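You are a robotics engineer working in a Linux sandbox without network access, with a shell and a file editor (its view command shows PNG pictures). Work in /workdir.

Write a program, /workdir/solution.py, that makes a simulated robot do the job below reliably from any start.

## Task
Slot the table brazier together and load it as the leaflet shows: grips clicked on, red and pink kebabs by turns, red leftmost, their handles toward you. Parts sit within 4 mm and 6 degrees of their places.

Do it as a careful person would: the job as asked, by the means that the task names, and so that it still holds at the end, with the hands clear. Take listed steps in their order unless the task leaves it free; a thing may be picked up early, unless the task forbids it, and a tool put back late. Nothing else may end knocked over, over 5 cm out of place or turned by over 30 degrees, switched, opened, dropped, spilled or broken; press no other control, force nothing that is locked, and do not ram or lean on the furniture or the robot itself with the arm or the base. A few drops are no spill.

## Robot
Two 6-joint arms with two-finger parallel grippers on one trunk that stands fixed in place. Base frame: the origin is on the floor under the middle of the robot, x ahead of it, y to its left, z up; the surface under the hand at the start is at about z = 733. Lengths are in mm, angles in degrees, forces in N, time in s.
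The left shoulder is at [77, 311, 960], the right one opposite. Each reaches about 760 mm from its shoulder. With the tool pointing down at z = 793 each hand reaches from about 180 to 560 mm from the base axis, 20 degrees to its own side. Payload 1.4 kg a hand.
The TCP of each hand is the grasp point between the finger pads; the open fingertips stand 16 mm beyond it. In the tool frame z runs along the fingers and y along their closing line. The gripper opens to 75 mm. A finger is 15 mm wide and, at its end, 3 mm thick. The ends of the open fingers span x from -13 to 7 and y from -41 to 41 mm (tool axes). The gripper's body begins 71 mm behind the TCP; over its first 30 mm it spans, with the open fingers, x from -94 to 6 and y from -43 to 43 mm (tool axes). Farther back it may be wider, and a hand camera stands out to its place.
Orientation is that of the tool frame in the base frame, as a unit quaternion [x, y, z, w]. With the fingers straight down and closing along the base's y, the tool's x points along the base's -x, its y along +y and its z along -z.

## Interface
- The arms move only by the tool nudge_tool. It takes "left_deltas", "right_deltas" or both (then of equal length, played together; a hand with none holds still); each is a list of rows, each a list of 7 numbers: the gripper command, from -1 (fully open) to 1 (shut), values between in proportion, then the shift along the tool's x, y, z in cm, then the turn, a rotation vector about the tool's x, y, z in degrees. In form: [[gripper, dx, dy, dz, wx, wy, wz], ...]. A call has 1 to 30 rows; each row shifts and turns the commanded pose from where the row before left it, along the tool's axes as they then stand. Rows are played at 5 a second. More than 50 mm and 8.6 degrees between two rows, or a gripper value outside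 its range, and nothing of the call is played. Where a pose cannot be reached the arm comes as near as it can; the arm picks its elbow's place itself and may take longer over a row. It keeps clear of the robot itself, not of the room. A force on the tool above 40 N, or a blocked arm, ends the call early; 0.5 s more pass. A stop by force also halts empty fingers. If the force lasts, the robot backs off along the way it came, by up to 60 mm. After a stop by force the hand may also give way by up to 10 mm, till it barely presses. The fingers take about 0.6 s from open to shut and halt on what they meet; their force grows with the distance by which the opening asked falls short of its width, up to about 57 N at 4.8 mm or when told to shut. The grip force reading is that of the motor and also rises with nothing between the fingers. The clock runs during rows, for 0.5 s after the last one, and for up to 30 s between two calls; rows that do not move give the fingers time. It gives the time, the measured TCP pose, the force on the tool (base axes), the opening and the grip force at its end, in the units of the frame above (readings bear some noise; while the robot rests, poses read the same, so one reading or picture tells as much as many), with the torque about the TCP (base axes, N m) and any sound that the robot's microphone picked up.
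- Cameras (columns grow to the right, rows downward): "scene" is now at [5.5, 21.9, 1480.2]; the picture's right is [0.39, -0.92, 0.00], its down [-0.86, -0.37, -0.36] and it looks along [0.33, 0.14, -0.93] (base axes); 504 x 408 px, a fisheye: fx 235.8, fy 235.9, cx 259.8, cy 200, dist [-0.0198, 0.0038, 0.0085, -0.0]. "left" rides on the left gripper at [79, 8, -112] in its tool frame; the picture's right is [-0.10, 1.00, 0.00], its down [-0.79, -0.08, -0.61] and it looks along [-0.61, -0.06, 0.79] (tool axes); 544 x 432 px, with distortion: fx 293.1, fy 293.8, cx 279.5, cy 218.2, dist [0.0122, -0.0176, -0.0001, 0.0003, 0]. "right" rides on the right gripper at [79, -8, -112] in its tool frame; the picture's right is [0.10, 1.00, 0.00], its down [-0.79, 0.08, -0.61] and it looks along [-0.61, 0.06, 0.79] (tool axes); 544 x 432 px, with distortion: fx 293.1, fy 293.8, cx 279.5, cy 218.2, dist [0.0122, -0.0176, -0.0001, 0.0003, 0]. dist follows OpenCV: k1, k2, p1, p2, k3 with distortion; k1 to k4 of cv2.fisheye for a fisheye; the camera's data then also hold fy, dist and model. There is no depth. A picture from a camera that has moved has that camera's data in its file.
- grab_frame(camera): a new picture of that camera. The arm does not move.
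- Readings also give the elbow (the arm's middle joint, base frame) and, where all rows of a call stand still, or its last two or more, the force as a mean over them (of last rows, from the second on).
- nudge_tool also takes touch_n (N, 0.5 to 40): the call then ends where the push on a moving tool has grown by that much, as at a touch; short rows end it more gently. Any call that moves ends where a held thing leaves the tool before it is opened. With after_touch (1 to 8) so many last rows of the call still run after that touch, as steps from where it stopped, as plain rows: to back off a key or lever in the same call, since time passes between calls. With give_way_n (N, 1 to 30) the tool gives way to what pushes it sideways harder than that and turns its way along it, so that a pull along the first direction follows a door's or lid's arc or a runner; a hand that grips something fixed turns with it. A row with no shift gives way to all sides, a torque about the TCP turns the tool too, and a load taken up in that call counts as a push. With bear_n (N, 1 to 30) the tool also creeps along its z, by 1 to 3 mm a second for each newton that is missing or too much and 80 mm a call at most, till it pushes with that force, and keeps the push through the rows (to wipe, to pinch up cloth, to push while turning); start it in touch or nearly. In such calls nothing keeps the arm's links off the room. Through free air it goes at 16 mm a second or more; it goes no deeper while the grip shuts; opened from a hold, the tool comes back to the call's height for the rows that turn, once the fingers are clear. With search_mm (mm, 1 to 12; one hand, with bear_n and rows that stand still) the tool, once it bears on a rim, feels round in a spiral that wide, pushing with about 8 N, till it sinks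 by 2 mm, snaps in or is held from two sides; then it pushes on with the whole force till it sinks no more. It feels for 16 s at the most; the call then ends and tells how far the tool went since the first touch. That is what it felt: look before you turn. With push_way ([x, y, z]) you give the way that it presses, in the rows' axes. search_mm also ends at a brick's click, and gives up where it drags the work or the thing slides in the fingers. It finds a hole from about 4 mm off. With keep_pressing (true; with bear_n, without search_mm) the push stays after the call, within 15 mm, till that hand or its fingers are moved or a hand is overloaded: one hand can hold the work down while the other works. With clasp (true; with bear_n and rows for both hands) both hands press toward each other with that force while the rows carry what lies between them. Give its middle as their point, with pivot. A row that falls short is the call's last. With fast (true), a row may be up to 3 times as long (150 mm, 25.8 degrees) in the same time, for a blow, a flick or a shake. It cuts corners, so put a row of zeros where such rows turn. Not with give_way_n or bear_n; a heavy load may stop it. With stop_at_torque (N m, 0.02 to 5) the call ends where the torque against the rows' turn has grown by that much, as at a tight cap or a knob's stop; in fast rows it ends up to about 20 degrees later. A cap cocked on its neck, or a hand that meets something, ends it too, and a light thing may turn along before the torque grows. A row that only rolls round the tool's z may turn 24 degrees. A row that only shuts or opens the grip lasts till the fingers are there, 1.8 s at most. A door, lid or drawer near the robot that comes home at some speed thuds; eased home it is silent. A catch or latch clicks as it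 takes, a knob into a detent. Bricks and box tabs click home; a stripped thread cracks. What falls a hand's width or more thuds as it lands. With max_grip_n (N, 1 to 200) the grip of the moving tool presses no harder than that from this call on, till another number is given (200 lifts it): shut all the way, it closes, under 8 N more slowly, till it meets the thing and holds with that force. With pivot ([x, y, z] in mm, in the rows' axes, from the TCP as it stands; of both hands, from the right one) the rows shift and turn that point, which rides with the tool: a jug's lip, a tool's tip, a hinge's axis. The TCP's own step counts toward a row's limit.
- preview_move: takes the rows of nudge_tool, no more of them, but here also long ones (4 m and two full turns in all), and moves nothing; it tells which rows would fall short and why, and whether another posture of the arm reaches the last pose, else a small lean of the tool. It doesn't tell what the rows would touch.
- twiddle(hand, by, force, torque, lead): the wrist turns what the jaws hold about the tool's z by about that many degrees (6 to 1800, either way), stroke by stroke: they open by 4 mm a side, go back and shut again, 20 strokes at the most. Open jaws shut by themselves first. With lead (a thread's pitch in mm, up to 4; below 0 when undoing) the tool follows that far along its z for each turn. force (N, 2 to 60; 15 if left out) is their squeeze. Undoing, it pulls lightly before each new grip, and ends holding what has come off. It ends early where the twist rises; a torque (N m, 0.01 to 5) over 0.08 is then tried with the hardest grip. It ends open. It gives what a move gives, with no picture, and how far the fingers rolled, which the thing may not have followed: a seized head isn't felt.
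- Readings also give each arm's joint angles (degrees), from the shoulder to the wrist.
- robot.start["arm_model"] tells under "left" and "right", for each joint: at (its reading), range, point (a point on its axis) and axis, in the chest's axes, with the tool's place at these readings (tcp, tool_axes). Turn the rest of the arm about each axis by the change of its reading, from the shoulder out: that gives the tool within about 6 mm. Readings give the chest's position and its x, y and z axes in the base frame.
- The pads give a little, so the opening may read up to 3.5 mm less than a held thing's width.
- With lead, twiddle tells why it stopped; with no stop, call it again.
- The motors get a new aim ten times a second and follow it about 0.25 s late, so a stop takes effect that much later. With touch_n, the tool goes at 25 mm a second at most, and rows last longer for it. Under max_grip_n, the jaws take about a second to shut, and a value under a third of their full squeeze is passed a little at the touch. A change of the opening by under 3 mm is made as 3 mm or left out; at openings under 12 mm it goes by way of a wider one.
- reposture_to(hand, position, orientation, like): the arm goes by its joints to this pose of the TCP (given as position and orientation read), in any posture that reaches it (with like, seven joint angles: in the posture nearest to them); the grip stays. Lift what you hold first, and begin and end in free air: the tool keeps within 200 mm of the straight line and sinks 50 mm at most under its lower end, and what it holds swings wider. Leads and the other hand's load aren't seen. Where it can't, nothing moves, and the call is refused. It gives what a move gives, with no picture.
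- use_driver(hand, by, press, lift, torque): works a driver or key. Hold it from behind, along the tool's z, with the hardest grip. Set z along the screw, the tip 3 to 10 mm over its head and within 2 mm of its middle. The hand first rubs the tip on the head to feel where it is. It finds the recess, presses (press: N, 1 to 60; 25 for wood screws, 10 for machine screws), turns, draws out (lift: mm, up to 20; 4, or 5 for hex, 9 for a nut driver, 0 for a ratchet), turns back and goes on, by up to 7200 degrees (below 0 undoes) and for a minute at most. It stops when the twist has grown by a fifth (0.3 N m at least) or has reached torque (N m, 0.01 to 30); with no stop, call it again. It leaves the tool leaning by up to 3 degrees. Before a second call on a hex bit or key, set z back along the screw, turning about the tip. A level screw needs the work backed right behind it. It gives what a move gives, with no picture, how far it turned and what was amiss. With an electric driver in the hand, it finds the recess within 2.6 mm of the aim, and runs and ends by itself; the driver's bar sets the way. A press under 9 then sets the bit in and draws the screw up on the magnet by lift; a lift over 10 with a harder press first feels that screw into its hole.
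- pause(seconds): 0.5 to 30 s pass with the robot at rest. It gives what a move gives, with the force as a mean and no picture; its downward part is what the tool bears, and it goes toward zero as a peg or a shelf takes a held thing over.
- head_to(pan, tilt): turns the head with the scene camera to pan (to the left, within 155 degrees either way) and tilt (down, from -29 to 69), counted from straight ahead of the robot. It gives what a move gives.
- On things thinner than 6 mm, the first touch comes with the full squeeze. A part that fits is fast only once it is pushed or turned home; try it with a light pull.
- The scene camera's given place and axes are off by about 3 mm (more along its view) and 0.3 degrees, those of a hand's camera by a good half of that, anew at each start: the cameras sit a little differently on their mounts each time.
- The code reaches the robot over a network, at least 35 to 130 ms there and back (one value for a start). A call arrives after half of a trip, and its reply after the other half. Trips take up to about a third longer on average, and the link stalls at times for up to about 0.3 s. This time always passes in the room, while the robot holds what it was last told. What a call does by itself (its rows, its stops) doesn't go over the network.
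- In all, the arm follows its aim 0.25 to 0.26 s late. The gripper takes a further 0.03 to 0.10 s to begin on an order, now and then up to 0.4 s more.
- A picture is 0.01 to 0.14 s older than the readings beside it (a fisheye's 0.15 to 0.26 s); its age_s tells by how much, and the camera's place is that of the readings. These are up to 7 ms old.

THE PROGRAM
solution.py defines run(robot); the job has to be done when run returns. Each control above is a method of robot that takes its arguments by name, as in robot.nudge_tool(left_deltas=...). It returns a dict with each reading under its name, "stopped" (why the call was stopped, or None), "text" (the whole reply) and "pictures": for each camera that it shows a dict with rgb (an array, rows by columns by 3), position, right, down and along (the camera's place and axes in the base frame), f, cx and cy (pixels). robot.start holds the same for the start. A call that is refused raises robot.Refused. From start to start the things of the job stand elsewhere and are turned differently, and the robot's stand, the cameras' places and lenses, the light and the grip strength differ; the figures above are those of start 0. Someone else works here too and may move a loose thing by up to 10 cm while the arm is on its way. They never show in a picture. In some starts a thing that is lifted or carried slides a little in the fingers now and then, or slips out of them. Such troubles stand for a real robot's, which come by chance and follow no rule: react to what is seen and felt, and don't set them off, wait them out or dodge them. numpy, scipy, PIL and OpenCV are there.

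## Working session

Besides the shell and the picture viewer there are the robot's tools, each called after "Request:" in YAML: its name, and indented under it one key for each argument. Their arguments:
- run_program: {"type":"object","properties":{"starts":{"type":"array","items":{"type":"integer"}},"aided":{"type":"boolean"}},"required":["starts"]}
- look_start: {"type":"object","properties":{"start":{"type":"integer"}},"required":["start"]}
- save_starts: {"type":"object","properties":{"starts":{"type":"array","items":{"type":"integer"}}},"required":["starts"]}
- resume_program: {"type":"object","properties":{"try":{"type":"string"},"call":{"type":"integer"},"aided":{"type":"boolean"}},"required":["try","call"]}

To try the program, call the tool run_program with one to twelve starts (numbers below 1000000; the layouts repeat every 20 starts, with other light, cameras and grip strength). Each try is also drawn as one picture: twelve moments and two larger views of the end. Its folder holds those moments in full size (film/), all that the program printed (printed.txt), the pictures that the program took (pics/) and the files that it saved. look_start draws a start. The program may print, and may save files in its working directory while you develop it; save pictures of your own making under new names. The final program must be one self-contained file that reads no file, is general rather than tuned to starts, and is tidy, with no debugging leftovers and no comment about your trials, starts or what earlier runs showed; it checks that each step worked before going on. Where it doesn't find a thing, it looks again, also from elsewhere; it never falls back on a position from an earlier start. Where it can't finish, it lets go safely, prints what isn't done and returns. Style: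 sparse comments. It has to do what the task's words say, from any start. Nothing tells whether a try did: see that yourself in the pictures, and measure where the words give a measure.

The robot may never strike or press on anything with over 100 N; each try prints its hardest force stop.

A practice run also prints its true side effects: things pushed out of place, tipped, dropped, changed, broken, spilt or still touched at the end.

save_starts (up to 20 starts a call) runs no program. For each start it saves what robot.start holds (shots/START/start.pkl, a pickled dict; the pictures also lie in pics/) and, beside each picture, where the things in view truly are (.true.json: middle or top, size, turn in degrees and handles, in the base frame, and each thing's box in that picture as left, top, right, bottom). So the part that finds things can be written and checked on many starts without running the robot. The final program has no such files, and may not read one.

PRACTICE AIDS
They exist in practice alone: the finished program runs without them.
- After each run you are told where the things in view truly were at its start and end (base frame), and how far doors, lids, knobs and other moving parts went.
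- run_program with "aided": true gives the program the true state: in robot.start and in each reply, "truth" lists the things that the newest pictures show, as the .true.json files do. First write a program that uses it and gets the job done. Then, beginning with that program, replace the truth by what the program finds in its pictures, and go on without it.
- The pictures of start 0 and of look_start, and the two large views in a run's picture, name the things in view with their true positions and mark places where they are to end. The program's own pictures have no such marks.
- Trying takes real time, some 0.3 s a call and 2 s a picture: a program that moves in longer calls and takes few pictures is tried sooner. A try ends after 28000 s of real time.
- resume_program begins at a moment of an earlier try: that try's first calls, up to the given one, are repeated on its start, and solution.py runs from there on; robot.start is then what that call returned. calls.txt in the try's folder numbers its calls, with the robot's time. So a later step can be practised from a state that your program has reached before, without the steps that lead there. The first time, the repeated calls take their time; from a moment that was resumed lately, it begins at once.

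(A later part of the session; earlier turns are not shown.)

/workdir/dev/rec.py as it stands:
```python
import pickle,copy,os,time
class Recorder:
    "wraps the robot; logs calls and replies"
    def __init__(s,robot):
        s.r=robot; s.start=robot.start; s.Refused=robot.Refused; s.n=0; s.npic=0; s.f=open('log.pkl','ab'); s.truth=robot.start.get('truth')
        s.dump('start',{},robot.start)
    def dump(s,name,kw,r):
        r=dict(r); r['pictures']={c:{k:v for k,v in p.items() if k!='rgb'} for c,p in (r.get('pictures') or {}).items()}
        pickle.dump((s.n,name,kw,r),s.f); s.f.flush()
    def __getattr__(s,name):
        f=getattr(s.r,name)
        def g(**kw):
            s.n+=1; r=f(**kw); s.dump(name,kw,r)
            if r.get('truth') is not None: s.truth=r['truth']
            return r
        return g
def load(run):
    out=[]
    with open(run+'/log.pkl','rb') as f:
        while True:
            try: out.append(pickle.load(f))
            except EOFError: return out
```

```bash
cd /workdir; cat src/d_vision.py src/c_belief.py
```

```text
from c_belief import *  # DEV


# ---------------------------------------------------------------- vision

TO_RGB = np.array([[1, 1, 1], [2 / 3, -1 / 3, -1 / 3], [1 / 3, 1 / 3, -2 / 3]])
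TO_COLOUR = np.linalg.inv(TO_RGB)
# Brightness, hue and saturation, weighted so that shadows count for little.
METRIC = np.array([[0.8, 0, 0], [0, 4.5, 0.8], [0, -2.25, 1.6]])
TO_FEATURE = (TO_COLOUR @ METRIC).astype(np.float32)


def sample(image, uv):
    flat = np.asarray(uv, np.float32).reshape(-1, 2)
    maps = np.pad(flat, ((0, -len(flat) % 1024), (0, 0))).reshape(-1, 1024, 2)
    out = cv2.remap(image, maps, None, cv2.INTER_LINEAR, borderMode=cv2.BORDER_REPLICATE)
    return out.reshape(-1, *image.shape[2:])[:len(flat)].reshape(uv.shape[:-1] + image.shape[2:])


class View:
    """One picture with its lens."""

    def __init__(self, camera, picture):
        self.camera, self.key = camera, (camera, "mount")
        self.rgb = np.ascontiguousarray(picture["rgb"], np.float32)
        self.log = np.log(self.rgb + 8)
        self.features = self.log @ TO_FEATURE
        self.size = np.array(self.rgb.shape[1::-1])
        self.focal = np.array([picture["f"], picture.get("fy", picture["f"])], float)
        self.centre = np.array([picture["cx"], picture["cy"]], float)
        self.dist = np.r_[picture.get("dist", []), np.zeros(5)]
        self.fisheye = "fish" in str(picture.get("model"))

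    def project(self, X):
        """Pixels of points given in the camera's frame."""
        k = self.dist
        if self.fisheye:
            r = np.maximum(norm(X[..., :2]), 1e-6)
            t = np.minimum(np.arctan2(r, X[..., 2]), 1.5)
            xy = X[..., :2] * (t * (1 + k[0] * t ** 2 + k[1] * t ** 4 + k[2] * t ** 6 + k[3] * t ** 8) / r)[..., None]
        else:
            x, y = np.moveaxis(np.clip(X[..., :2] / np.maximum(X[..., 2:], 1e-3), -50, 50), -1, 0)
            r = np.minimum(x * x + y * y, 2)
            f = 1 + k[0] * r + k[1] * r ** 2 + k[4] * r ** 3
            xy = np.stack([x * f + 2 * k[2] * x * y + k[3] * (r + 2 * x * x),
                           y * f + 2 * k[3] * x * y + k[2] * (r + 2 * y * y)], -1)
        return xy * self.focal + self.centre

    def inside(self, uv, border=5):
        return ((uv > border) & (uv < self.size - 1 - border)).all(-1)


def cast(belief, camera, eye, points, skip=(), grow=1.5):
    """For rays from the eye through the points: where each enters and leaves each solid (1 is the point)."""
    names = [n for n in list(belief.things) + list(HANDS) if n not in skip]
    S = belief.solids(names)
    pad = np.repeat(np.where(np.isin(S.owners, HANDS), grow, -0.3), S.counts)
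    room = (pad - S.planes @ np.r_[eye, 1]).astype(np.float32)
    slope = (points - eye).astype(np.float32) @ S.planes[:, :3].T.astype(np.float32)
    t = room / np.where(np.abs(slope) < 1e-6, np.float32(1e-6), slope)
    enter = np.maximum.reduceat(np.where(slope <= -1e-6, t, np.float32(-1e6)), S.starts, 1)
    leave = np.minimum.reduceat(np.where(slope > -1e-6, t, np.float32(1e6)), S.starts, 1)
    hit = (enter < leave) & (leave > 0)
    if camera in HANDS:
        hit[:, np.flatnonzero(S.owners == camera)[belief.shape(camera).body:]] = False
    return np.where(hit, enter, np.inf), leave, S


def behind_arms(belief, camera, eye, points):
    balls = np.vstack([arm_spheres(hand, belief.pose(hand)) for hand in HANDS if hand != camera]) - eye
    rays = unit(points - eye)
    along = np.clip(rays @ balls.T, 0, norm(points - eye)[:, None])
    return (norm(along[..., None] * rays[:, None] - balls) < np.resize(ARM_RADII, len(balls))).any(1)


def visible_edges(belief, view, names):
    """Points on the things' edges that the camera should see, with the contrast expected across each."""
    if not names:
        return None
    C = belief.pose(view.key)
    eye, rows = C[:3, 3], []
    for k, name in enumerate(names):
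        T, s = belief.pose(name), belief.shape(name).samples
        X = carry(T, s[:, :3])
        along, n1, n2 = (s[:, i:i + 3] @ T[:3, :3].T for i in (3, 6, 9))
        ray, scale = unit(eye - X), view.focal[0] / norm(eye - X)
        f1, f2 = (n1 * ray).sum(1), (n2 * ray).sum(1)
        crease = (f1 > 0) & (f2 > 0)
        keep = np.where(crease, np.minimum(f1 * s[:, 12], f2 * s[:, 13]) * scale > 3, np.maximum(f1, f2) > 0)
        keep &= view.inside(view.project(carry(inv(C), X))) & (np.abs((along * ray).sum(1)) < 0.97)
        rows.append(np.c_[s, X, along, n1 + n2, scale, crease, np.full(len(s), k)][keep])
    rows = np.vstack(rows)
    if not len(rows):
        return None
    X, owner = rows[:, 17:20], rows[:, 28].astype(int)
    enter, leave, S = cast(belief, view.camera, eye, X)
    depth = norm(X - eye)[:, None]
    own = S.owners == np.array(names)[owner][:, None]
    ahead = (enter - 1) * depth < -1.0
    blocking = ahead & ~(own & (((1 - leave) * depth < 1) & ((leave - enter) * depth < 8)
                                | np.isin(S.owners, HANDS)))
    behind = np.where(ahead | (own & ((enter - 1) * depth < 5)), np.inf, enter)
    to_table = (TABLE - eye[2]) / np.minimum(X[:, 2] - eye[2], -1e-6)
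    foot = eye + (X - eye) * to_table[:, None]
    ground = np.where((np.abs(foot[:, 0] - 530) < 320) & (np.abs(foot[:, 1]) < 650), WOOD, ANY)
    backdrop = np.where(behind.min(1) < to_table, S.colours[behind.argmin(1)], ground)
    colour = rows[:, 15].astype(int)
    contrast = (COLOURS[backdrop] - COLOURS[colour]) @ METRIC
    contrast[(rows[:, 27] > 0) | (backdrop == ANY) | (colour == ANY) | (norm(contrast) < 0.4)] = 0
    keep = ~blocking.any(1) & ~behind_arms(belief, view.camera, eye, X)
    if not keep.any():
        return None
    rows, X, owner = rows[keep], X[keep], owner[keep]
    uv = view.project(carry(inv(C), X))
    tangent = view.project(carry(inv(C), X + rows[:, 20:23])) - uv
    across = unit(tangent)[:, ::-1] * (1, -1)
    across *= np.where(((view.project(carry(inv(C), X + rows[:, 23:26])) - uv) * across).sum(1) < 0, -1, 1)[:, None]
    pixels = norm(tangent) * rows[:, 14]
    line = np.unique(owner * 10000 + rows[:, 16], return_inverse=True)[1]
    length = np.bincount(line, pixels)[line]
    count = pixels / length * np.minimum(length / 10, np.sqrt(length / 10))
    return SimpleNamespace(names=names, owner=owner, local=rows[:, :3], across=across, contrast=contrast[keep],
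                           count=count, sigma=np.hypot(0.4, rows[:, 16] % 1 * 10 * rows[:, 26]), uv=uv)


def linearise(belief, view, E, basis):
    """Pixels of the edge points, and their derivatives along the columns of a basis of the state."""
    C, camera = belief.locate(view.key)
    uv, D = np.zeros((len(E.owner), 2)), np.zeros((len(E.owner), 2, basis.shape[1]))
    for k, name in enumerate(E.names):
        mine = E.owner == k
        if mine.any():
            T, G = belief.locate(name)
            X = carry(inv(C) @ T, E.local[mine])
            twist = adjoint(inv(C)) @ (G - camera) @ basis
            uv[mine] = view.project(X)
            lens = np.stack([view.project(X + 0.1 * e) - uv[mine] for e in np.eye(3)], -1) * 10
            D[mine] = lens @ (twist[:3] + DEG * np.cross(twist[3:].T, X[:, None]).transpose(0, 2, 1))
    return uv, D


def rough_matches(view, E, uv, D):
    """Annealed random search for steps that lay the edges on the picture's; the best few that differ."""
    rng = np.random.default_rng(0)
    _, reach, axes = np.linalg.svd(D.reshape(-1, D.shape[2]) / np.sqrt(len(uv)), full_matrices=False)
    if reach[0] < 1.0:
        return np.zeros((1, D.shape[2]))
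    axes, reach = axes[reach > 0.5][:8], reach[reach > 0.5][:8]
    weight = E.count * np.where(norm(E.contrast) > 0, 1, 0.6)
    pick = np.searchsorted(np.cumsum(weight), (np.arange(200) + 0.5) * weight.sum() / 200)
    pick, times = np.unique(pick, return_counts=True)
    weight = times / 200 * min(weight.sum(), 40) * 1.5
    move = (D[pick] @ axes.T).astype(np.float32).reshape(-1, len(axes))
    signed, way = norm(E.contrast[pick]) > 0, (unit(E.contrast[pick]) / 0.35).astype(np.float32)
    scale = float(np.clip(reach[0] / 3, 1.3, 7))
    z = rng.normal(size=(int(np.clip(60 * np.prod(1 + reach / scale), 400, 9000)), len(axes))) * 1.25
    z[0] = 0
    while True:
        soft = cv2.GaussianBlur(view.features, (0, 0), scale * 0.55)
        at = uv[pick].astype(np.float32) + (z.astype(np.float32) @ move.T).reshape(len(z), -1, 2)
        off = (E.across[pick] * scale).astype(np.float32)
        step = sample(soft, at + off) - sample(soft, at - off)
        fit = np.tanh(np.where(signed, np.einsum("pnc,nc->pn", step, way),
                               np.sqrt(np.einsum("pnc,pnc->pn", step, step)) / 0.35))
        z = z[np.argsort(0.35 * (z ** 2).sum(1) - fit @ weight)]
        best = []
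        while len(z) and len(best) < 30:
            best.append(z[0])
            z = z[norm((z - z[0]) * reach) > (2.0 if scale == 1 else 0.8 * scale)]
        if scale == 1:
            return np.array(best[:4]) @ axes
        scale = max(scale / 1.45, 1)
        z = np.repeat(best, 8 + 120 // np.arange(2, len(best) + 2), 0)
        z = np.vstack([best, z + rng.normal(size=z.shape) * np.minimum(scale / reach / 2, 0.6)])


def find_peaks(view, E, uv):
    """Offsets and strengths of the picture's edges across each model edge."""
    t = np.arange(-6, 6.01, 0.5)
    along = E.across[:, ::-1] * (1, -1)
    at = uv[:, None] + t[:, None] * E.across[:, None]
    profile = sum(sample(view.rgb, at + s * along[:, None]) for s in (-1.5, -0.5, 0.5, 1.5)) / 4
    slope = (profile[:, 3:] - profile[:, :-3]) / (profile.mean(1, keepdims=True) + 12) @ TO_FEATURE
    signed = (norm(E.contrast) > 0)[:, None]
    r = np.where(signed, (slope * unit(E.contrast)[:, None]).sum(2), norm(slope))
    a, b, c = r[:, :-2], r[:, 1:-1], r[:, 2:]
    offset = t[1:-4] + 0.75 + 0.25 * (a - c) / np.minimum(a - 2 * b + c, -1e-6)
    strength = np.clip((b - np.where(signed, 0.04, 0.07)) / np.maximum(0.15, 0.7 * b.max(1, keepdims=True)), 0, 1)
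    peak = (b > a) & (b >= c)
    return np.where(peak, offset, 99), np.where(peak, strength, 0)


def refine(belief, view, E, start, basis, z):
    """Robust least squares from one rough match."""
    for widths in ((1.8, 1.5, 1.3), (1.3, 1.1, 1.0), (1.0, 0.9, 0.9)):
        belief.x = start + basis @ z
        if widths[0] > 1.5:
            E = visible_edges(belief, view, E.names) or E
        uv, D = linearise(belief, view, E, basis)
        J = np.einsum("nk,nkr->nr", E.across, D)
        offset, strength = find_peaks(view, E, uv)
        origin, index = z, np.arange(len(uv))
        for width in widths:
            miss = offset - (J @ (z - origin))[:, None]
            match = strength / (1 + (miss / (width * E.sigma[:, None] / 0.6)) ** 2) ** 2
            best = match.argmax(1)
            weight = match[index, best] * E.count / E.sigma ** 2
            information = np.eye(len(z)) + (J.T * weight) @ J
            z = np.linalg.solve(information, (J.T * weight) @ (offset[index, best] + J @ origin))
    agree = (np.minimum(2 * strength, 1) * (np.abs(miss) < 2 * E.sigma[:, None])).max(1)
    share = E.count * np.where(norm(E.contrast) > 0, 1, 0.5)
    close = (agree + match[index, best]) @ share / share.sum() / 2
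    return SimpleNamespace(z=z, spread=np.linalg.inv(information), seen=E.count.sum(), close=close,
                           quality=agree @ share / share.sum())


def fit(belief, view, names, least=0.55):
    """Lays the things' edges on the picture and updates the belief if they agree."""
    E = visible_edges(belief, view, names)
    if E is None or E.count.sum() < 3:
        return SimpleNamespace(ok=False, moved=False, seen=0.0, quality=0.0, step=0.0)
    H = np.vstack([belief.relative(name, view.key)[1] for name in names])
    variance, axes = np.linalg.eigh(H @ belief.P @ H.T)
    basis = belief.P @ H.T @ (axes[:, variance > 1e-6] / np.sqrt(variance[variance > 1e-6]))
    start, seen = belief.x.copy(), E.count.sum()
    matches = rough_matches(view, E, *linearise(belief, view, E, basis))
    modes = [refine(belief, view, E, start, basis, z) for z in matches]
    score = np.array([min(10 + 1.5 * seen, 70) * m.close * min(m.seen / seen, 1) ** 0.3 - m.z @ m.z / 2 for m in modes])
    best, odds = modes[score.argmax()], np.exp(score - score.max())
    best.step, best.moved = norm(best.z), False
    best.ok = best.quality > least and best.step < 6.5
    belief.x = start + basis @ best.z * best.ok
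    if best.ok:
        doubt = sum(p * np.outer(m.z - best.z, m.z - best.z) for p, m in zip(odds / odds.sum(), modes))
        belief.P -= basis @ (np.eye(len(best.z)) - best.spread - doubt) @ basis.T
    return best


def track(belief, view, name, slack=None):
    """Fits a thing where it is believed to be and, if that agrees badly, with more freedom."""
    before = belief.x.copy(), belief.P.copy()
    tight = fit(belief, view, [name])
    if slack is None or tight.seen < 8 or tight.quality > 0.78:
        return tight
    after = belief.x, belief.P
    belief.x, belief.P = before
    belief.loosen(name, *slack)
    loose = fit(belief, view, [name])
    if loose.ok and loose.quality > tight.quality + 0.1 and loose.seen > 0.6 * tight.seen:
        loose.moved = True
        return loose
    belief.x, belief.P = after
    return tight
from b_shapes import *  # DEV


# ---------------------------------------------------------------- belief

CAMERA_PLACE = {"left": (79, 7.7, -112), "right": (79, -7.7, -112)}
ARM_ERRORS = dict(zero=[0.7, 0.7, 0.7, 2.4, 2.4, 3.6], sag=[0.04, 0.08, 0.3, 0.6], stand=[15, 15, 12, 0.5, 1.1, 0.01],
                  play=[0.08, 0.08, 0.08, 0.1, 0.1, 0.1], mount=[1.2, 1.2, 1.9, 0.2, 0.2, 0.2], quirk=[0.01] * 6)
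QUIRK_SIZE, QUIRK_WIDTH = np.array([0.9, 0.5, 0.5, 0.6, 0.6, 0.5]), np.array([22, 22, 22, 60, 60, 60])
SAG = np.array([0.05, 0.03, 0.55, 0.8])
MASS = dict(end_plate=(0.45, (0, 0, 47)), side_plate=(0.45, (0, 0, 37)), grate=(0.45, (0, 0, 3)),
            briquette=(0.07, (0, 0, 0)), red_kebab=(0.08, (-10, 0, 0)), pink_kebab=(0.08, (-10, 0, 0)))


class Belief:
    """Extended Kalman filter over the errors of arms and cameras and the poses of all things."""

    def __init__(self):
        self.x, self.P, self.blocks = np.zeros(0), np.zeros((0, 0)), {}
        self.things, self.joints, self.opening, self.mounts, self.on_edge = {}, {}, {}, {}, set()
        self.pressing, self.quirky = dict.fromkeys(HANDS, 0.0), dict.fromkeys(HANDS, np.zeros(6))
        self.fence, self.floor, self.front = np.array([-600.0, 800.0]), TABLE, 180.0
        for hand in HANDS:
            for part, sigma in ARM_ERRORS.items():
                self.renew((hand, part), sigma)
            usual = shift(400, 250 * SIDE[hand], 850) @ DOWN
            self.joints[hand] = backward(hand, usual)[0]
            self.constrain(hand, None, usual, [6, 6, 6, 99, 99, 99])
        self.renew(("scene", "mount"), [3, 3, 5, 0.35, 0.35, 0.35])

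    def renew(self, key, sigma):
        if key not in self.blocks:
            self.blocks[key] = slice(len(self.x), len(self.x) + len(sigma))
            self.x, self.P = np.pad(self.x, (0, len(sigma))), np.pad(self.P, (0, len(sigma)))
        b = self.blocks[key]
        self.x[b] = self.P[b] = self.P[:, b] = 0
        self.P[b, b] = np.diag(np.square(sigma))

    def value(self, *key):
        return self.x[self.blocks[key]]

    def fade(self, key, keep, sigma):
        b = self.blocks[key]
        self.x[b] *= keep
        self.P[b] *= keep[:, None]
        self.P[:, b] *= keep
        self.P[b, b] += np.diag(np.square(sigma))

    def read(self, hand, tool, opening):
        joints = backward(hand, tool)[0]
        moved = np.abs(joints - self.joints[hand])
        keep = np.exp(-moved / 20 - moved.sum() / 200)
        self.fade((hand, "play"), keep, np.sqrt(1 - keep ** 2) * ARM_ERRORS["play"])
        self.joints[hand], self.opening[hand] = joints, opening

    def quirk_share(self, hand, joints):
        return np.exp(-norm((joints - self.quirky[hand]) / QUIRK_WIDTH) ** 2)[..., None]

    def doubt_arm(self, hand, size):
        """Allows for an error of the arm that holds only near its present posture."""
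        self.fade((hand, "quirk"), self.quirk_share(hand, self.joints[hand]), size * QUIRK_SIZE)
        self.quirky[hand] = self.joints[hand]

    def held(self, hand):
        return [name for name, thing in self.things.items() if thing.parent == hand]

    def torques(self, hand, joints, links=True):
        """Torque on the joints from pressing down, from what the hand holds and perhaps from the arm itself, N m."""
        frames = chain(hand, joints)
        origin = [f[..., :3, 3] for f in frames]
        masses = [(1, 1.0, (origin[1] + origin[2]) / 2), (2, 1.2, (origin[2] + origin[3]) / 2),
                  (3, 0.6, origin[4]), (5, 0.7, carry(frames[6], [(-38, 0, -95)])[..., 0, :])] * links
        masses.append((5, -self.pressing[hand] / 9.81, carry(frames[6], [(0, 0, 10)])[..., 0, :]))
        for name in self.held(hand):
            thing = self.things[name]
            mass, point = MASS.get(thing.kind, (0, (0, 0, 0)))
            masses.append((5, mass, carry(frames[6] @ thing.local, [point])[..., 0, :]))
        out = np.zeros_like(joints)
        for k in range(1, 6):
            axis = frames[k][..., :3, "xyz".index(LINKS[k][0])]
            for link, mass, p in masses:
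                if link >= k:
                    lever = p - origin[k]
                    out[..., k] += 0.00981 * mass * (lever[..., 0] * axis[..., 1] - lever[..., 1] * axis[..., 0])
        return out

    def joint_error(self, hand, joints):
        torque = self.torques(hand, joints)[..., 1:5]
        error = self.quirk_share(hand, joints) * self.value(hand, "quirk")
        error += self.value(hand, "zero") + self.value(hand, "play")
        error[..., 1:5] += torque * (SAG + self.value(hand, "sag"))
        return error, torque

    def stand(self, hand):
        return shift(*shoulder(hand)) @ from_vector(self.value(hand, "stand")) @ shift(*-shoulder(hand))

    def true_tool(self, hand, joints):
        return self.stand(hand) @ forward(hand, joints + self.joint_error(hand, joints)[0])

    def solve(self, hand, T):
        """Motor angles that put the tool truly at T, and the degrees to spare."""
        true, stretch = backward(hand, inv(self.stand(hand)) @ T)
        joints = true - self.joint_error(hand, true)[0]
        joints = true - self.joint_error(hand, joints)[0]
        limit = np.minimum(joints - LIMITS[0], LIMITS[1] - joints).min(-1)
        return joints, np.minimum(limit, stretch / 2)

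    def locate(self, name):
        """Pose of a hand, camera or thing, and how it moves with the state."""
        G = np.zeros((6, len(self.x)))
        if name is None:
            return np.eye(4), G
        if name in HANDS:
            error, torque = self.joint_error(name, self.joints[name])
            frames = self.stand(name) @ np.array(chain(name, self.joints[name] + error))
            twists = np.column_stack([adjoint(f)[:, 3 + "xyz".index(link[0])] for f, link in zip(frames, LINKS)])
            G[:, self.blocks[name, "zero"]] = G[:, self.blocks[name, "play"]] = twists
            G[:, self.blocks[name, "quirk"]] = twists * self.quirk_share(name, self.joints[name])
            G[:, self.blocks[name, "sag"]] = twists[:, 1:5] * torque
            G[:, self.blocks[name, "stand"]] = adjoint(shift(*frames[0][:3, 3]))
            return frames[6], G
        if name in self.things:
            parent, local, key = self.things[name].parent, self.things[name].local, (name,)
        else:
            parent, local, key = name[0] if name[0] in HANDS else None, self.mounts[name[0]], name
        T, G = self.locate(parent)
        T = T @ local
        G[:, self.blocks[key]] += adjoint(T @ shift(*self.value(*key)[:3]))
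        return T @ from_vector(self.value(*key)), G

    def pose(self, name):
        return self.locate(name)[0]

    def shape(self, name):
        if name in HANDS:
            return hand_shape(name, round(4 * self.opening[name]) / 4)
        return (ON_EDGE if name in self.on_edge else SHAPES)[self.things[name].kind]

    def named(self, *kinds):
        return [name for name, thing in self.things.items() if thing.kind in kinds]

    def put(self, name, kind, T, sigma, parent=None):
        """Starts a thing afresh at T (given in the parent's frame), with deviations along its own axes."""
        self.things[name] = SimpleNamespace(kind=kind, parent=parent, local=np.array(T))
        self.renew((name,), sigma)

    def attach(self, name, parent):
        (T, G), (F, H), b = self.locate(name), self.locate(parent), self.blocks[name,]
        A = np.eye(len(self.x))
        A[b] = adjoint(inv(T)) @ (G - H)
        self.P = A @ self.P @ A.T
        self.x[b] = 0
        self.things[name].parent, self.things[name].local = parent, inv(F) @ T

    def loosen(self, name, sigma, axes=None):
        """Allows for a motion of the thing, along its own axes or along those of the pose `axes`."""
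        A = np.eye(6) if axes is None else adjoint(inv(self.pose(name)) @ axes)
        b = self.blocks[name,]
        self.P[b, b] += A @ np.diag(np.square(sigma)) @ A.T

    def relative(self, name, other, at=np.eye(4)):
        """Pose of `name` seen from `other`, and its Jacobian along the axes of `at` on `name`."""
        (T, G), (F, H) = self.locate(name), self.locate(other)
        return inv(F) @ T @ at, adjoint(inv(T @ at)) @ (G - H)

    def spread(self, name, other=None, at=np.eye(4)):
        H = self.relative(name, other, at)[1]
        return np.sqrt(np.maximum(np.diag(H @ self.P @ H.T), 0))

    def constrain(self, name, other, wanted, sigma, at=np.eye(4)):
        """Takes in that frame `at` on the thing stands at `wanted` on the other, within sigma."""
        T, H = self.relative(name, other, at)
        K = self.P @ H.T @ np.linalg.inv(H @ self.P @ H.T + np.diag(np.square(sigma)))
        self.x += K @ to_vector(inv(T) @ wanted)
        self.P -= K @ H @ self.P
        self.P = (self.P + self.P.T) / 2

    def solids(self, names, near=None, reach=0.0):
        """Face planes of the named things' solids, perhaps only of things near some points."""
        parts = []
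        for name in names:
            T, s = self.pose(name), self.shape(name)
            if near is None or norm(near - carry(T, [s.middle])).min() < s.radius + reach:
                parts.append((s.planes @ inv(T), s.counts, s.colours, np.full(len(s.counts), name)))
        if not parts:
            return None
        planes, counts, colours, owners = (np.concatenate(column) for column in zip(*parts))
        return SimpleNamespace(planes=planes, starts=np.cumsum(counts) - counts, counts=counts, colours=colours,
                               owners=owners)
```

```bash
cd /workdir; cat src/h_grasps.py; cat dev/t85.py
```

```text
from g_looking import *  # DEV


# ---------------------------------------------------------------- grasps

X_AXIS, Y_AXIS = np.eye(3)[:2]
GRASP = np.dtype([("pose", float, (4, 4)), ("held", float, (4, 4)), ("style", "U5")] + [
    (field, float) for field in ("cost", "give", "run", "push", "lift", "width", "opening", "force")])
TIP_GAP = 1.5


def span(limit, step):
    return np.arange(-limit, limit + 1, step)


def grasp(pose, held, style, cost, width, opening, give=0.0, run=12.0, push=0.0, lift=40.0, force=200):
    """The tool comes along its z for `run`, to `pose` on the thing and `push` beyond; once lifted, it is at `held`."""
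    return tuple(map(locals().get, GRASP.names))


def pinches(points, closing, leans, bite, width, opening, cost=0.0, style="flat", at=np.eye(4), **more):
    """Tool poses on a thing. The fingertips reach `bite` past a point, or up to `give` less where the table is in
    the way, and lean from the thing's upright about the closing line."""
    rows = []
    for (k, point), y, lean in itertools.product(enumerate(points), (closing, -closing), leans):
        T = at @ frame(np.cross(UP, y), y, -UP, point) @ turn("y", lean) @ shift(z=bite - 16)
        rows.append(grasp(T, T, style, cost + 0.5 * (k > 0), width, opening, **more))
    return rows


def ledge_pinches():
    """Pinches on the ledge of a fallen end plate. Taken askew, the plate turns square to the pads as it lifts."""
    rows = []
    for face, sign, skew, lean in itertools.product((1, -1), (1, -1), span(35, 5), span(45, 15)):
        y, z = sign * UP, -face * Y_AXIS
        square = frame(np.cross(y, z), y, z, (0, face * 9.5, LEDGE - 2))
        T = square @ turn("x", skew) @ turn("y", lean)
        width = 4 * np.cos(skew * DEG) + 12.5 * abs(np.sin(skew * DEG))
        opening = 2 * round(max(width + 9, 19) / 2)
        tips = np.array(list(itertools.product((-5.5, 6.5), (-opening / 2 - 3, opening / 2 + 3), (16,))))
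        depth = ((face * carry(T, tips)[:, 1]).min() - 2) / -(face * T[1, 2])
        push = (opening - width) / 2 * abs(np.tan(skew * DEG)) + 2
        held = square @ turn("y", lean) @ shift(z=-10 - abs(skew) / 10)
        cost = 2 + (skew / 18) ** 2 + (lean / 40) ** 2
        rows.append(grasp(T @ shift(z=depth), held, "skew", cost, 4, opening, push=push, lift=75))
    return rows


def rims(*places):
    return [shift(x, 0, z) @ turn("y", angle) for x, z, angle in places]


FEET = rims((0, 0, 180), (60, 0, 180), (-60, 0, 180))
END_RIMS = rims((90, 15, 90), (-90, 15, -90), (0, TAB_TOP, 0), (46, 95, 0), (-46, 95, 0), (79, 95, 0), (-79, 95, 0))
TEETH = rims(*[(x, 75, 0) for x in span(76, 38)])


def rim_pinches(places):
    """Pinches on the raised rims of a fallen plate, askew like those on a ledge."""
    rows = []
    for rim, skew in itertools.product(places, (22, 29, 36, 43, -22, -29, -36, -43)):
        for square, *_ in pinches([(0, 0, 0)], Y_AXIS, span(40, 20), 14, 3, 20, at=rim):
            T = square @ shift(z=9) @ turn("x", skew) @ shift(z=-9)
            cost = 2.5 + (skew / 20) ** 2 + (skew / 40) ** 20 + abs(rim[0, 3]) / 60
            rows.append(grasp(T, square, "skew", cost, 3, 20, run=28, lift=110))
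    return rows


FOOT_PINCHES = [row for rim in FEET for row in pinches([(0, 0, 0)], Y_AXIS, span(40, 20), 24, 3, 24, 1, at=rim)]
GRASPS = dict(
    base=pinches([(x, y, 14) for x in (0, 60, -60) for y in (101, -101)], Y_AXIS, span(20, 10), 3, 3, 22)
    + pinches([(x, 0, 14) for x in (148.5, -148.5)], X_AXIS, span(20, 10), 3, 3, 22),
    end_plate=pinches([(0, 0, 96), (35, 0, 80), (-35, 0, 80)], Y_AXIS, span(50, 10), 8, 3, 24)
    + pinches([(0, 0, 110)], X_AXIS, span(40, 10), 8, 30, 46, 1.5, "edge")
    + FOOT_PINCHES + ledge_pinches() + rim_pinches(FEET + END_RIMS),
    side_plate=pinches([(0, 0, 55), (38, 0, 55), (-38, 0, 55)], Y_AXIS, span(54, 9), 10, 3, 22)
    + FOOT_PINCHES + rim_pinches(FEET + TEETH),
    grate=pinches([(0, 0, 19)], X_AXIS, span(32, 8), 11, 5.5, 28),
    briquette=[row for opening, cost in ((60, 0), (48, 0.8)) for row in pinches(
        [(0, 0, 0), (22, 0, 0), (-22, 0, 0)], Y_AXIS, span(60, 10), 11, 36, opening, cost, "edge", give=7, force=20)]
    + [row for roll, width in ((0, 36), (30, 31), (-30, 31)) for row in pinches(
        [(x, 0, 0) for x in (0, 15, -15, 30, -30)], Y_AXIS, span(40, 20), 1, width, width + 10, 3, "edge",
        turn("x", roll), force=20)],
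    grip=pinches([(0, 0, 16)], Y_AXIS, span(40, 10), 11, 13, 30, give=4)
    + [row for at in turn("x", [90, -90]) for row in
       pinches([(0, 0, 0)], X_AXIS, span(30, 10), 6, 60, 75, 0, "ends", shift(z=10) @ at, give=5)
       + pinches([(0, 0, 0)], Y_AXIS, span(15, 15), 6, 26, 42, 0, "width", shift(z=13) @ at, give=5)]
    + pinches([(0, 0, 0)], X_AXIS, span(40, 10), 8, 60, 75, 2, "ends", shift(z=6) @ turn("x", 180)),
    red_kebab=pinches([(-112, 0, 0), (-125, 0, 0)], Y_AXIS, span(48, 8), 11, 16.5, 32, give=4, force=22)
    + [row for bite, cost in ((9, 4), (1, 5)) for row in pinches(
        [(-20, 0, 0), (-41, 0, 0)], Y_AXIS, span(48, 12), bite, 28, 40, cost, "edge", force=6)],
    # Mince dents under any grip that could hold the skewer level by its handle. It rolls square to the pads.
    pink_kebab=[(turn("x", roll) @ pose, *rest)
                for roll, bite, cost in ((0, 11, 0), (0, 6, 1.2), (10, 6, 2), (-10, 6, 2), (0, 1, 5))
                for pose, *rest in pinches([(-20, 0, 0), (-41, 0, 0)], Y_AXIS, span(48, 8), bite, 23, 32, cost, "edge",
                                           give=max(bite - 5, 0), force=4)])


@functools.lru_cache
def sound_grasps(kind):
    def sound(g):
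        hand, own = hand_shape("left", g.opening), carry(inv(g.pose @ shift(z=g.push)), SHAPES[kind].skin)
        body = inside(hand, own[own[:, 2] < -67]).min(initial=9)
        return body > 1 and inside(SHAPES[kind], carry(g.pose, hand.skin)).min() > 0.2

    choices = np.array(GRASPS[kind], GRASP).view(np.recarray)
    return choices[list(map(sound, choices))]


def grasps(kind):
    """The grasps in which the open hand keeps clear of the thing itself."""
    return sound_grasps(kind).copy()


def lowest(hand, tools, openings):
    """Height over the table of the open hand's lowest corner."""
    out = np.zeros(len(tools))
    for size in set(openings):
        out[openings == size] = carry(tools[openings == size], hand_shape(hand, size).corners)[..., 2].min(-1)
    return out - TABLE


def grasps_at(hand, kind, T):
    """The grasps on a thing at T that its support leaves room for."""
    choices = grasps(kind)
    tools = T @ choices.pose
    height = carry(T, SHAPES[kind].corners)[:, 2].min() - TABLE
    support = height * (height > 2) * (choices.give > 0)
    back = np.maximum(support + TIP_GAP - lowest(hand, tools, choices.opening), 0) / np.maximum(-tools[:, 2, 2], 1e-3)
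    choices.cost[(choices.style == "skew") & (T[2, 2] > 0.9)] = np.inf
    choices.cost += np.where((back <= choices.give) & (tools[:, 2, 2] < -0.3), 0.2 * back, np.inf)
    retreat = shift(z=-np.minimum(back, choices.give))
    choices.pose, choices.held = choices.pose @ retreat, choices.held @ retreat
    return choices


def grounded(shape, T):
    return shift(z=TABLE - carry(T, shape.corners)[..., 2].min(-1)) @ T


def settled(shape, T):
    """The pose that a thing left nearly upright on the table rocks into."""
    return grounded(shape, shift(*T[:3, 3]) @ turn("z", heading(T)) if T[2, 2] > 0.9 else T)


def headroom(belief, name, T, tools):
    """The lift that brings the fingertips clear of the thing's top."""
    return carry(T, belief.shape(name).corners)[:, 2].max() - carry(tools, [(0, 0, 16)])[..., 0, 2] + 15


def tilt(tools):
    return np.arccos(np.clip(-tools[..., 2, 2], -1, 1)) / DEG


def awkwardness(belief, hand, tools, lifted, least=2.5):
    """Cost of working with the tool in these poses; infinite out of reach."""
    spare = np.minimum(belief.solve(hand, tools)[1], belief.solve(hand, lifted)[1])
    clear = body_room(carry(tools, [(86, 0, -119)]))[..., 0] > 9
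    return np.where(clear & (spare > least), (tilt(tools) / 40) ** 2 + 8 / np.maximum(spare, 1), np.inf)


def rate(belief, hand, name, T, choices, rise=0.0, least=2.5, tightest=2.0):
    """Cost of each grasp while the thing is at T; infinite where it cannot be done."""
    tools = T @ choices.pose
    lifted = shift(z=np.maximum(headroom(belief, name, T, tools), np.maximum(choices.lift, rise))) @ tools
    cost = awkwardness(belief, hand, tools @ shift(z=choices.push), lifted @ shift(z=choices.push), least)
    possible = np.isfinite(cost + choices.cost) & (lowest(hand, tools, choices.opening) > 0)
    cost[~possible] = np.inf
    ignore = [name, OTHER[hand]] + ["tray"] * ("kebab" in name)
    for size in set(choices.opening[possible]):
        k = np.flatnonzero((choices.opening == size) & possible)
        poses = np.array([tools[k], lifted[k], tools[k] @ shift(z=-choices.run[k])])
        room = clearance(belief, hand, poses, size, ignore, {}, 12, 12).min(0)
        cost[k] += np.where(room > tightest, 0.2 * (12 - room), np.inf)
    return cost


def straddles(belief, names, tools, openings):
    """Whether a rim of one of the named things would come between the fingertips."""
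    tips = np.column_stack(grid((-5.5, 6.5), np.linspace(-0.55, 0.55, 25), 16))
    tips = np.einsum("nij,npj->npi", tools[:, :3, :3], tips * (1 + np.outer(openings - 1, Y_AXIS))[:, None])
    return distance_to(belief, names, tips + tools[:, None, :3, 3] + 2 * UP, 5).min(1) < 0


def burden(belief, name, others):
    """Cost for other things that lie in the way of lifting this one."""
    lifted = carry(shift(z=np.arange(8, 60, 2.5)) @ belief.pose(name), belief.shape(name).skin)
    return min((distance_to(belief, set(others) - {name}, lifted, 5) < 0).sum() / 4, 20)


def taking_costs(giver, hold, local, choices, costs):
    """Adds to the costs of the other hand's grasps for nearness to a hand that holds the thing at `local`."""
    costs = np.array(costs)
    for size in set(choices.opening[np.isfinite(costs)]):
        k = np.flatnonzero((choices.opening == size) & np.isfinite(costs))
        tools = local @ choices.pose[k] @ shift(z=[[0], [-25], [-50]])
        points = carry(tools, hand_shape(OTHER[giver], size).skin)
        apart = np.min([inside(hand_shape(giver, w), points).min((0, 2)) for w in (hold.width, hold.opening)], 0)
        costs[k] += np.where(apart > 7.5, 30 / np.maximum(apart, 1), np.inf)
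    return costs
# lengthwise error of kebab estimates against the truth
from hook import *
from rec import load
import glob,re,collections
rows=[]
for f in sorted(glob.glob('/workdir/runs/0*/dev.log')):
    run=os.path.dirname(f)
    if int(run.split('/')[-1][:3])<int(sys.argv[1]): continue
    try: L={n:r.get('truth') for n,name,kw,r in load(run)}
    except Exception: continue
    cur=None
    for l in open(f):
        m=re.search(r"choose \('(\w+)', '(\w+kebab\d)'\) (\w+) \[(.*?)\]",l)
        if m:
            v=np.array(m[4].split(),float); cur=dict(run=run[-12:],hand=m[1],name=m[2],x=v[0],rot=v[3:],obs=[]); rows.append(cur); continue
        if 'choose' in l or l.strip().startswith('check') or 'Traceback' in l: cur=None
        if cur is None: continue
        w=l.split()
        if w and w[0]=='put': cur['spot']=w[4][0]
        m=re.match(r'  \[(\d+)\] (\w)',l)
        if m: last=(int(m[1]),m[2])
        if w and w[0] in('in','blind','mouth','placed'):
            n=last[0]
            try: c,p,b0,B,txt=pickle.load(open(f'{run}/obs/{n}.pk','rb'))
            except Exception: continue
            up(B); tr=L.get(n)
            if not tr or cur['name'] not in B.things: continue
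            base=[true_pose(t)[1] for t in tr if t['name']=='brazier base']
            k=B.things[cur['name']].kind; T=B.pose(cur['name']); c=carry(T,[SHAPES[k].middle])[0]
            ts=[np.array(t['centre']) for t in tr if KIND.get(t['name'])==k]
            if not ts or not base: continue
            t=min(ts,key=lambda t:norm(t-c))
            e=(c-B.pose('base')[:3,3])-(t-base[0][:3,3])
            cur[w[0]]=(e@T[:3,0], B.spread(cur['name'],'base')[0], n)
pickle.dump(rows,open('/tmp/rows.pk','wb'))
G=collections.defaultdict(list)
for r in rows:
    if 'placed' in r and 'mouth' in r:
        Rm=Rotation.from_rotvec(r['rot'],degrees=True).as_matrix(); lean=np.degrees(np.arcsin(Rm[0,2])); side=np.sign(Rm[1,1])
        G[r['name'][:3],round(lean/8)*8,side].append((r['mouth'][0],r['placed'][0],r['mouth'][1],r.get('blind',(np.nan,))[0]))
for k in sorted(G):
    a=np.array(G[k]); print(k,len(a),'blind %.1f+-%.1f'%(np.nanmean(a[:,3]),np.nanstd(a[:,3])),'mouth %.1f+-%.1f max %.1f'%(a[:,0].mean(),a[:,0].std(),np.abs(a[:,0]).max()),'placed %.1f+-%.1f'%(a[:,1].mean(),a[:,1].std()),'claimed %.1f'%a[:,2].mean())
```

```bash
cd /workdir/dev; cat show.py; cat hook.py | head -80; ls ../runs | tail -40; python3 lg.py 068_start311 466 540 | head -120
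```

```text
# show.py RUN n1 n2 ... [-s scale] [-c cols] [-b (prior)] [-r raw]
from draw import *
import pickle,sys,glob
a=sys.argv[1:]; opt=lambda k,d:(type(d)(a.pop(a.index(k)+1)),a.remove(k))[0] if k in a else d
sc=opt('-s',1.0); cols=opt('-c',3); crop=opt('-x',''); flags=[x for x in a if x[0]=='-']; a=[x for x in a if x[0]!='-']
run=sorted(glob.glob(f'/workdir/runs/*{a[0]}*'))[-1]; ims=[]
for n in a[1:]:
    c,p,b0,B,txt=pickle.load(open(f'{run}/obs/{n}.pk','rb'))
    if '-b' in flags: B=pickle.loads(b0)
    from hook import up; up(B)
    if '-r' in flags: B.things={'x':SimpleNamespace(kind='grip',parent=None,local=np.eye(4))}; B.renew(('x',),[1]*6)
    ims.append(overlay(B,View(c,p),list(B.things),scale=sc,text=f'{n} {txt}',crop=[int(x) for x in crop.split(',')] if crop else None))
sheet(ims,min(cols,len(ims)),'/workdir/v/o.png')
import sys,os,time,pickle; sys.path[:0]=['/workdir/src','/workdir/dev']
import d_vision, g_looking
from draw import *
from rec import Recorder
np.set_printoptions(precision=1,suppress=True,linewidth=170)
LOG=None; T0=time.time()
def log(*a):
    global LOG
    if LOG is None: LOG=open('dev.log','a')
    print(*a,file=LOG,flush=True)
def truth_things(B,truth,sig=1.5,seed=0):
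    cnt={}; rng=np.random.default_rng(seed)
    for t in truth:
        k,T=true_pose(t); sg=[sig,sig,.3,.1,.1,1]
        if 'plate' in k: sg=[sig,sig,.5,1,.3,1]
        if k in('grate','briquette','grip'): T[2,3]+=TABLE-carry(T,SHAPES[k].corners)[:,2].min()
        if t['tilt']>45: sg=[sig,.5,sig,.5,1,.5] if k=='grip' else [2,2,2,2,2,2]
        if 'kebab' in k:
            sg=[2,sig,.5,3,1,1]; T[2,3]=751.7
        cnt[k]=cnt.get(k,0)+1; n=k if k in('base','grate') else f'{k}{cnt[k]}'; B.put(n,k,T,sg)
        if k=='end_plate' and t['tilt'] in(98,99) and t['centre'][2]<=745: snap(B,n)
    sp=min(B.named('side_plate'),key=lambda n:B.pose(n)[0,3])
    B.put('rack','rack',shift(*B.pose(sp)[:2,3],TABLE)@turn('z',-90),[1]*6)
    kb=B.named('red_kebab','pink_kebab')
    B.put('tray','tray',shift(*np.mean([carry(B.pose(n),[[-35,0,0]])[0] for n in kb],0)[:2],TABLE)@turn('z',heading(B.pose(kb[0]))),[2,2,.3,.1,.1,1])
    B.fence=np.array([B.pose('tray')[1,3]-380,B.pose('rack')[1,3]+450])
def watch(cls):
    "logs each observation and keeps picture + belief"
    pic,obs=cls.picture,cls.observe
    def picture(s,c):
        s._view=pic(s,c); s._before=pickle.dumps(slim(s.belief)); return s._view
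    def observe(s,c,focus=(),*a,**k):
        r=obs(s,c,focus,*a,**k); n=s.robot.n
        txt=' '.join(f"{short(n_)}{'*' if n_ in focus else ''}:{f.seen:.0f}/{f.quality*100:.0f}/{f.step:.1f}" for n_,f in r.items())
        log(f'  [{n}] {c[0].upper()} {txt}')
        v=s._view; os.makedirs('obs',exist_ok=True)
        pickle.dump((c,dict(rgb=v.rgb.astype('u1'),f=v.focal[0],fy=v.focal[1],cx=v.centre[0],cy=v.centre[1],dist=v.dist,model='fish' if v.fisheye else ''),s._before,slim(s.belief),txt),open(f'obs/{n}.pk','wb'))
        return r
    cls.picture,cls.observe=picture,observe
def slim(B):
    import copy; B=copy.copy(B); return B
def slim_view(v):
    import copy; v=copy.copy(v); v.rgb=v.log=v.features=None; return v
def short(n): return {'end_':'E','side':'S','grat':'G','briq':'Q','grip':'g','red_':'r','pink':'p','base':'B','tray':'T'}.get(n[:4],n)+(n[-1] if n[-1].isdigit() else '')
def checkpoint(R,tag=''):
    d={k:v for k,v in R.__dict__.items() if k not in('robot','_view','_before','reply','view','shots')}
    d['lens']={k:slim_view(v) for k,v in d['lens'].items()}; pickle.dump(d,open(f'ck{R.robot.n}.pk','wb')); log(f'CHECKPOINT {R.robot.n} {tag} t={time.time()-T0:.0f} M{__import__("resource").getrusage(0).ru_maxrss//1000}')
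def restore(R,run,n):
    R.__dict__.update(pickle.load(open(f'/workdir/runs/{run}/ck{n}.pk','rb'))); R.robot.n=n; up(R.belief); R.take(R.robot.start)
    for p in R.placed.values(): p.__dict__.setdefault('on','base')
    R.missed=[m for m in R.missed if len(m)==3]
def state(R,h):
    r=R.reply; return f"lag{R.lag(h)} F{np.array(r[h+'_wrist_force'])} w{r[h+'_grip_width']} gf{r[h+'_gripper_force']} {r['stopped'] or ''}"
def snap(B,name):
    T=B.pose(name); p=T[:3,3]
    W=shift(p[0],p[1],0)@turn('z',heading(T))@turn('x',99.0); W[2,3]+=TABLE-carry(W,B.shape(name).corners)[:,2].min()
    B.put(name,'end_plate',W,[.2]*6); B.loosen(name,[1.5,1.5,0,0,0,1],shift(*carry(W,[(0,0,62)])[0]))
def upgrade(R):
    B=R.belief
    up(B)
def up(B):
    B.__dict__.setdefault('on_edge',set())
    if not hasattr(B,'pressing'): B.pressing=dict.fromkeys(HANDS,0.0)
    if not hasattr(B,'quirky'):
        B.quirky=dict.fromkeys(HANDS,np.zeros(6))
        for h in HANDS: B.renew((h,'quirk'),[.01]*6)
    return B
def tr(R,key):
    return [(t['centre'],t['yaw'],t['tilt']) for t in R.robot.truth if key in t['name']]

def err(B,n,tr):
    k=B.things[n].kind; T=B.pose(n); c=carry(T,[SHAPES[k].middle])[0]
    ts=[true_pose(t)[1] for t in tr if KIND.get(t['name'])==k]
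    if not ts: return ''
    W=min(ts,key=lambda W:norm(carry(W,[SHAPES[k].middle])[0]-c))
    return f"{norm(carry(W,[SHAPES[k].middle])[0]-c):.0f}/{abs(wrap(heading(T)-heading(W),180)):.0f}"+(f"/{np.arccos(np.clip(T[:3,2]@W[:3,2],-1,1))/DEG:.0f}" if k in('grip','end_plate') else '')
def errs(B,tr): return ' '.join(f'{short(n)}:{err(B,n,tr)}' for n in B.things if err(B,n,tr))
def notes():
    for m in ('g_looking','i_handling','j_job'): __import__(m).note=lambda *a:log('   ',*a)
062_start233
063_start233
064_start233
064_start234
064_start235
064_start236
064_start237
064_start238
064_start239
064_start240
064_start241
064_start242
065_start240
066_start300
066_start301
066_start302
066_start303
066_start304
066_start305
066_start306
066_start307
066_start308
066_start309
067_start310
067_start311
067_start312
067_start313
067_start314
067_start315
067_start316
067_start317
067_start318
067_start319
068_start300
068_start302
068_start311
068_start312
068_start316
068_start318
069_start311
  placed [-0.7 0.1 -0.2 -0.8 -0.1 -0.4]
CK 466 r1 clock 864 t=1033 M331
  choose ('right', 'pink_kebab3') edge [-46.5 0. 6.6 0. 140. 0. ] 6.3
  at grasp [-0.8 0.4 -1.4]
  closed 23.3 [-0.2 0.1 -0.7 0. 0.2 -0.1]
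  in hand 23.3 [-0.9 0.1 -0.5 0.1 -0.6 0.2]
CK 477 r1 clock 883 t=1047 M331
  put pink_kebab3 right ('pink_kebab', 0) [3.8]
  blind [0.4 -0.9 17. 0.1 -0.1 0.1]
  mouth [-0.4 -0.1 15.9 -0.2 0.5 0.3] [0.6 0.4 1.1 0.9 0.8 0.2]
  down [-0.5 -0.6 -0.8 -0.1 -0.1 -0.1] [-0.5 -0.5 0.7]
  placed [-0.3 -0.4 0.5 -0.8 -0.3 -0.2]
CK 489 p3 clock 905 t=1076 M331
  choose ('right', 'pink_kebab1') edge [-24.5 0. 7.2 0. 148. 0. ] 4.8
  at grasp [1.9 -0.6 -0.6]
  closed 24.1 [0.4 1. -1.4 0. 0.2 -0.3]
  in hand 24.1 [-0.1 0.1 -1.2 -0.3 -0.7 0.2]
CK 500 p3 clock 922 t=1091 M331
  put pink_kebab1 right ('pink_kebab', 1) [3.3]
  blind [0.9 0.9 18.3 0.4 -0.4 0. ]
  mouth [0. 1.1 16.7 0.2 0.4 0.2] [0.3 0.4 0.5 1. 0.3 0.2]
  down [0.2 0.9 -0.8 0.1 0.3 -0.1] [-0. 0.9 0.8]
  placed [0.9 0.3 0.1 -0.6 -0.1 -0.1]
CK 513 p1 clock 945 t=1120 M331
  choose ('right', 'pink_kebab2') edge [-48.4 0. 6.7 0. 132. 0. ] 6.7
  at grasp [0.7 0.3 0.4]
  closed 22.6 [1.7 -0.6 -0.4 0.2 0.2 0.1]
  in hand 22.5 [-1.1 0.1 3. -0.1 -1.1 0.6]
CK 523 p1 clock 963 p2:11/0 t=1136 M331
  put pink_kebab2 right ('pink_kebab', 2) [3.3]
  blind [-0. 0.1 18.3 -0. -0.2 -0.2]
  mouth [-0.2 -0.1 17.2 -0.2 0.7 -0.1] [0.6 0.6 0.8 1.4 0.4 0.2]
  down [0.3 0.4 -1.2 -0. -0. -0. ] [0.2 0.5 0.3]
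  placed [-3.7 -0.2 1.1 0.9 -1. 0.9]
CK 536 p2 clock 983 t=1164 M331
```

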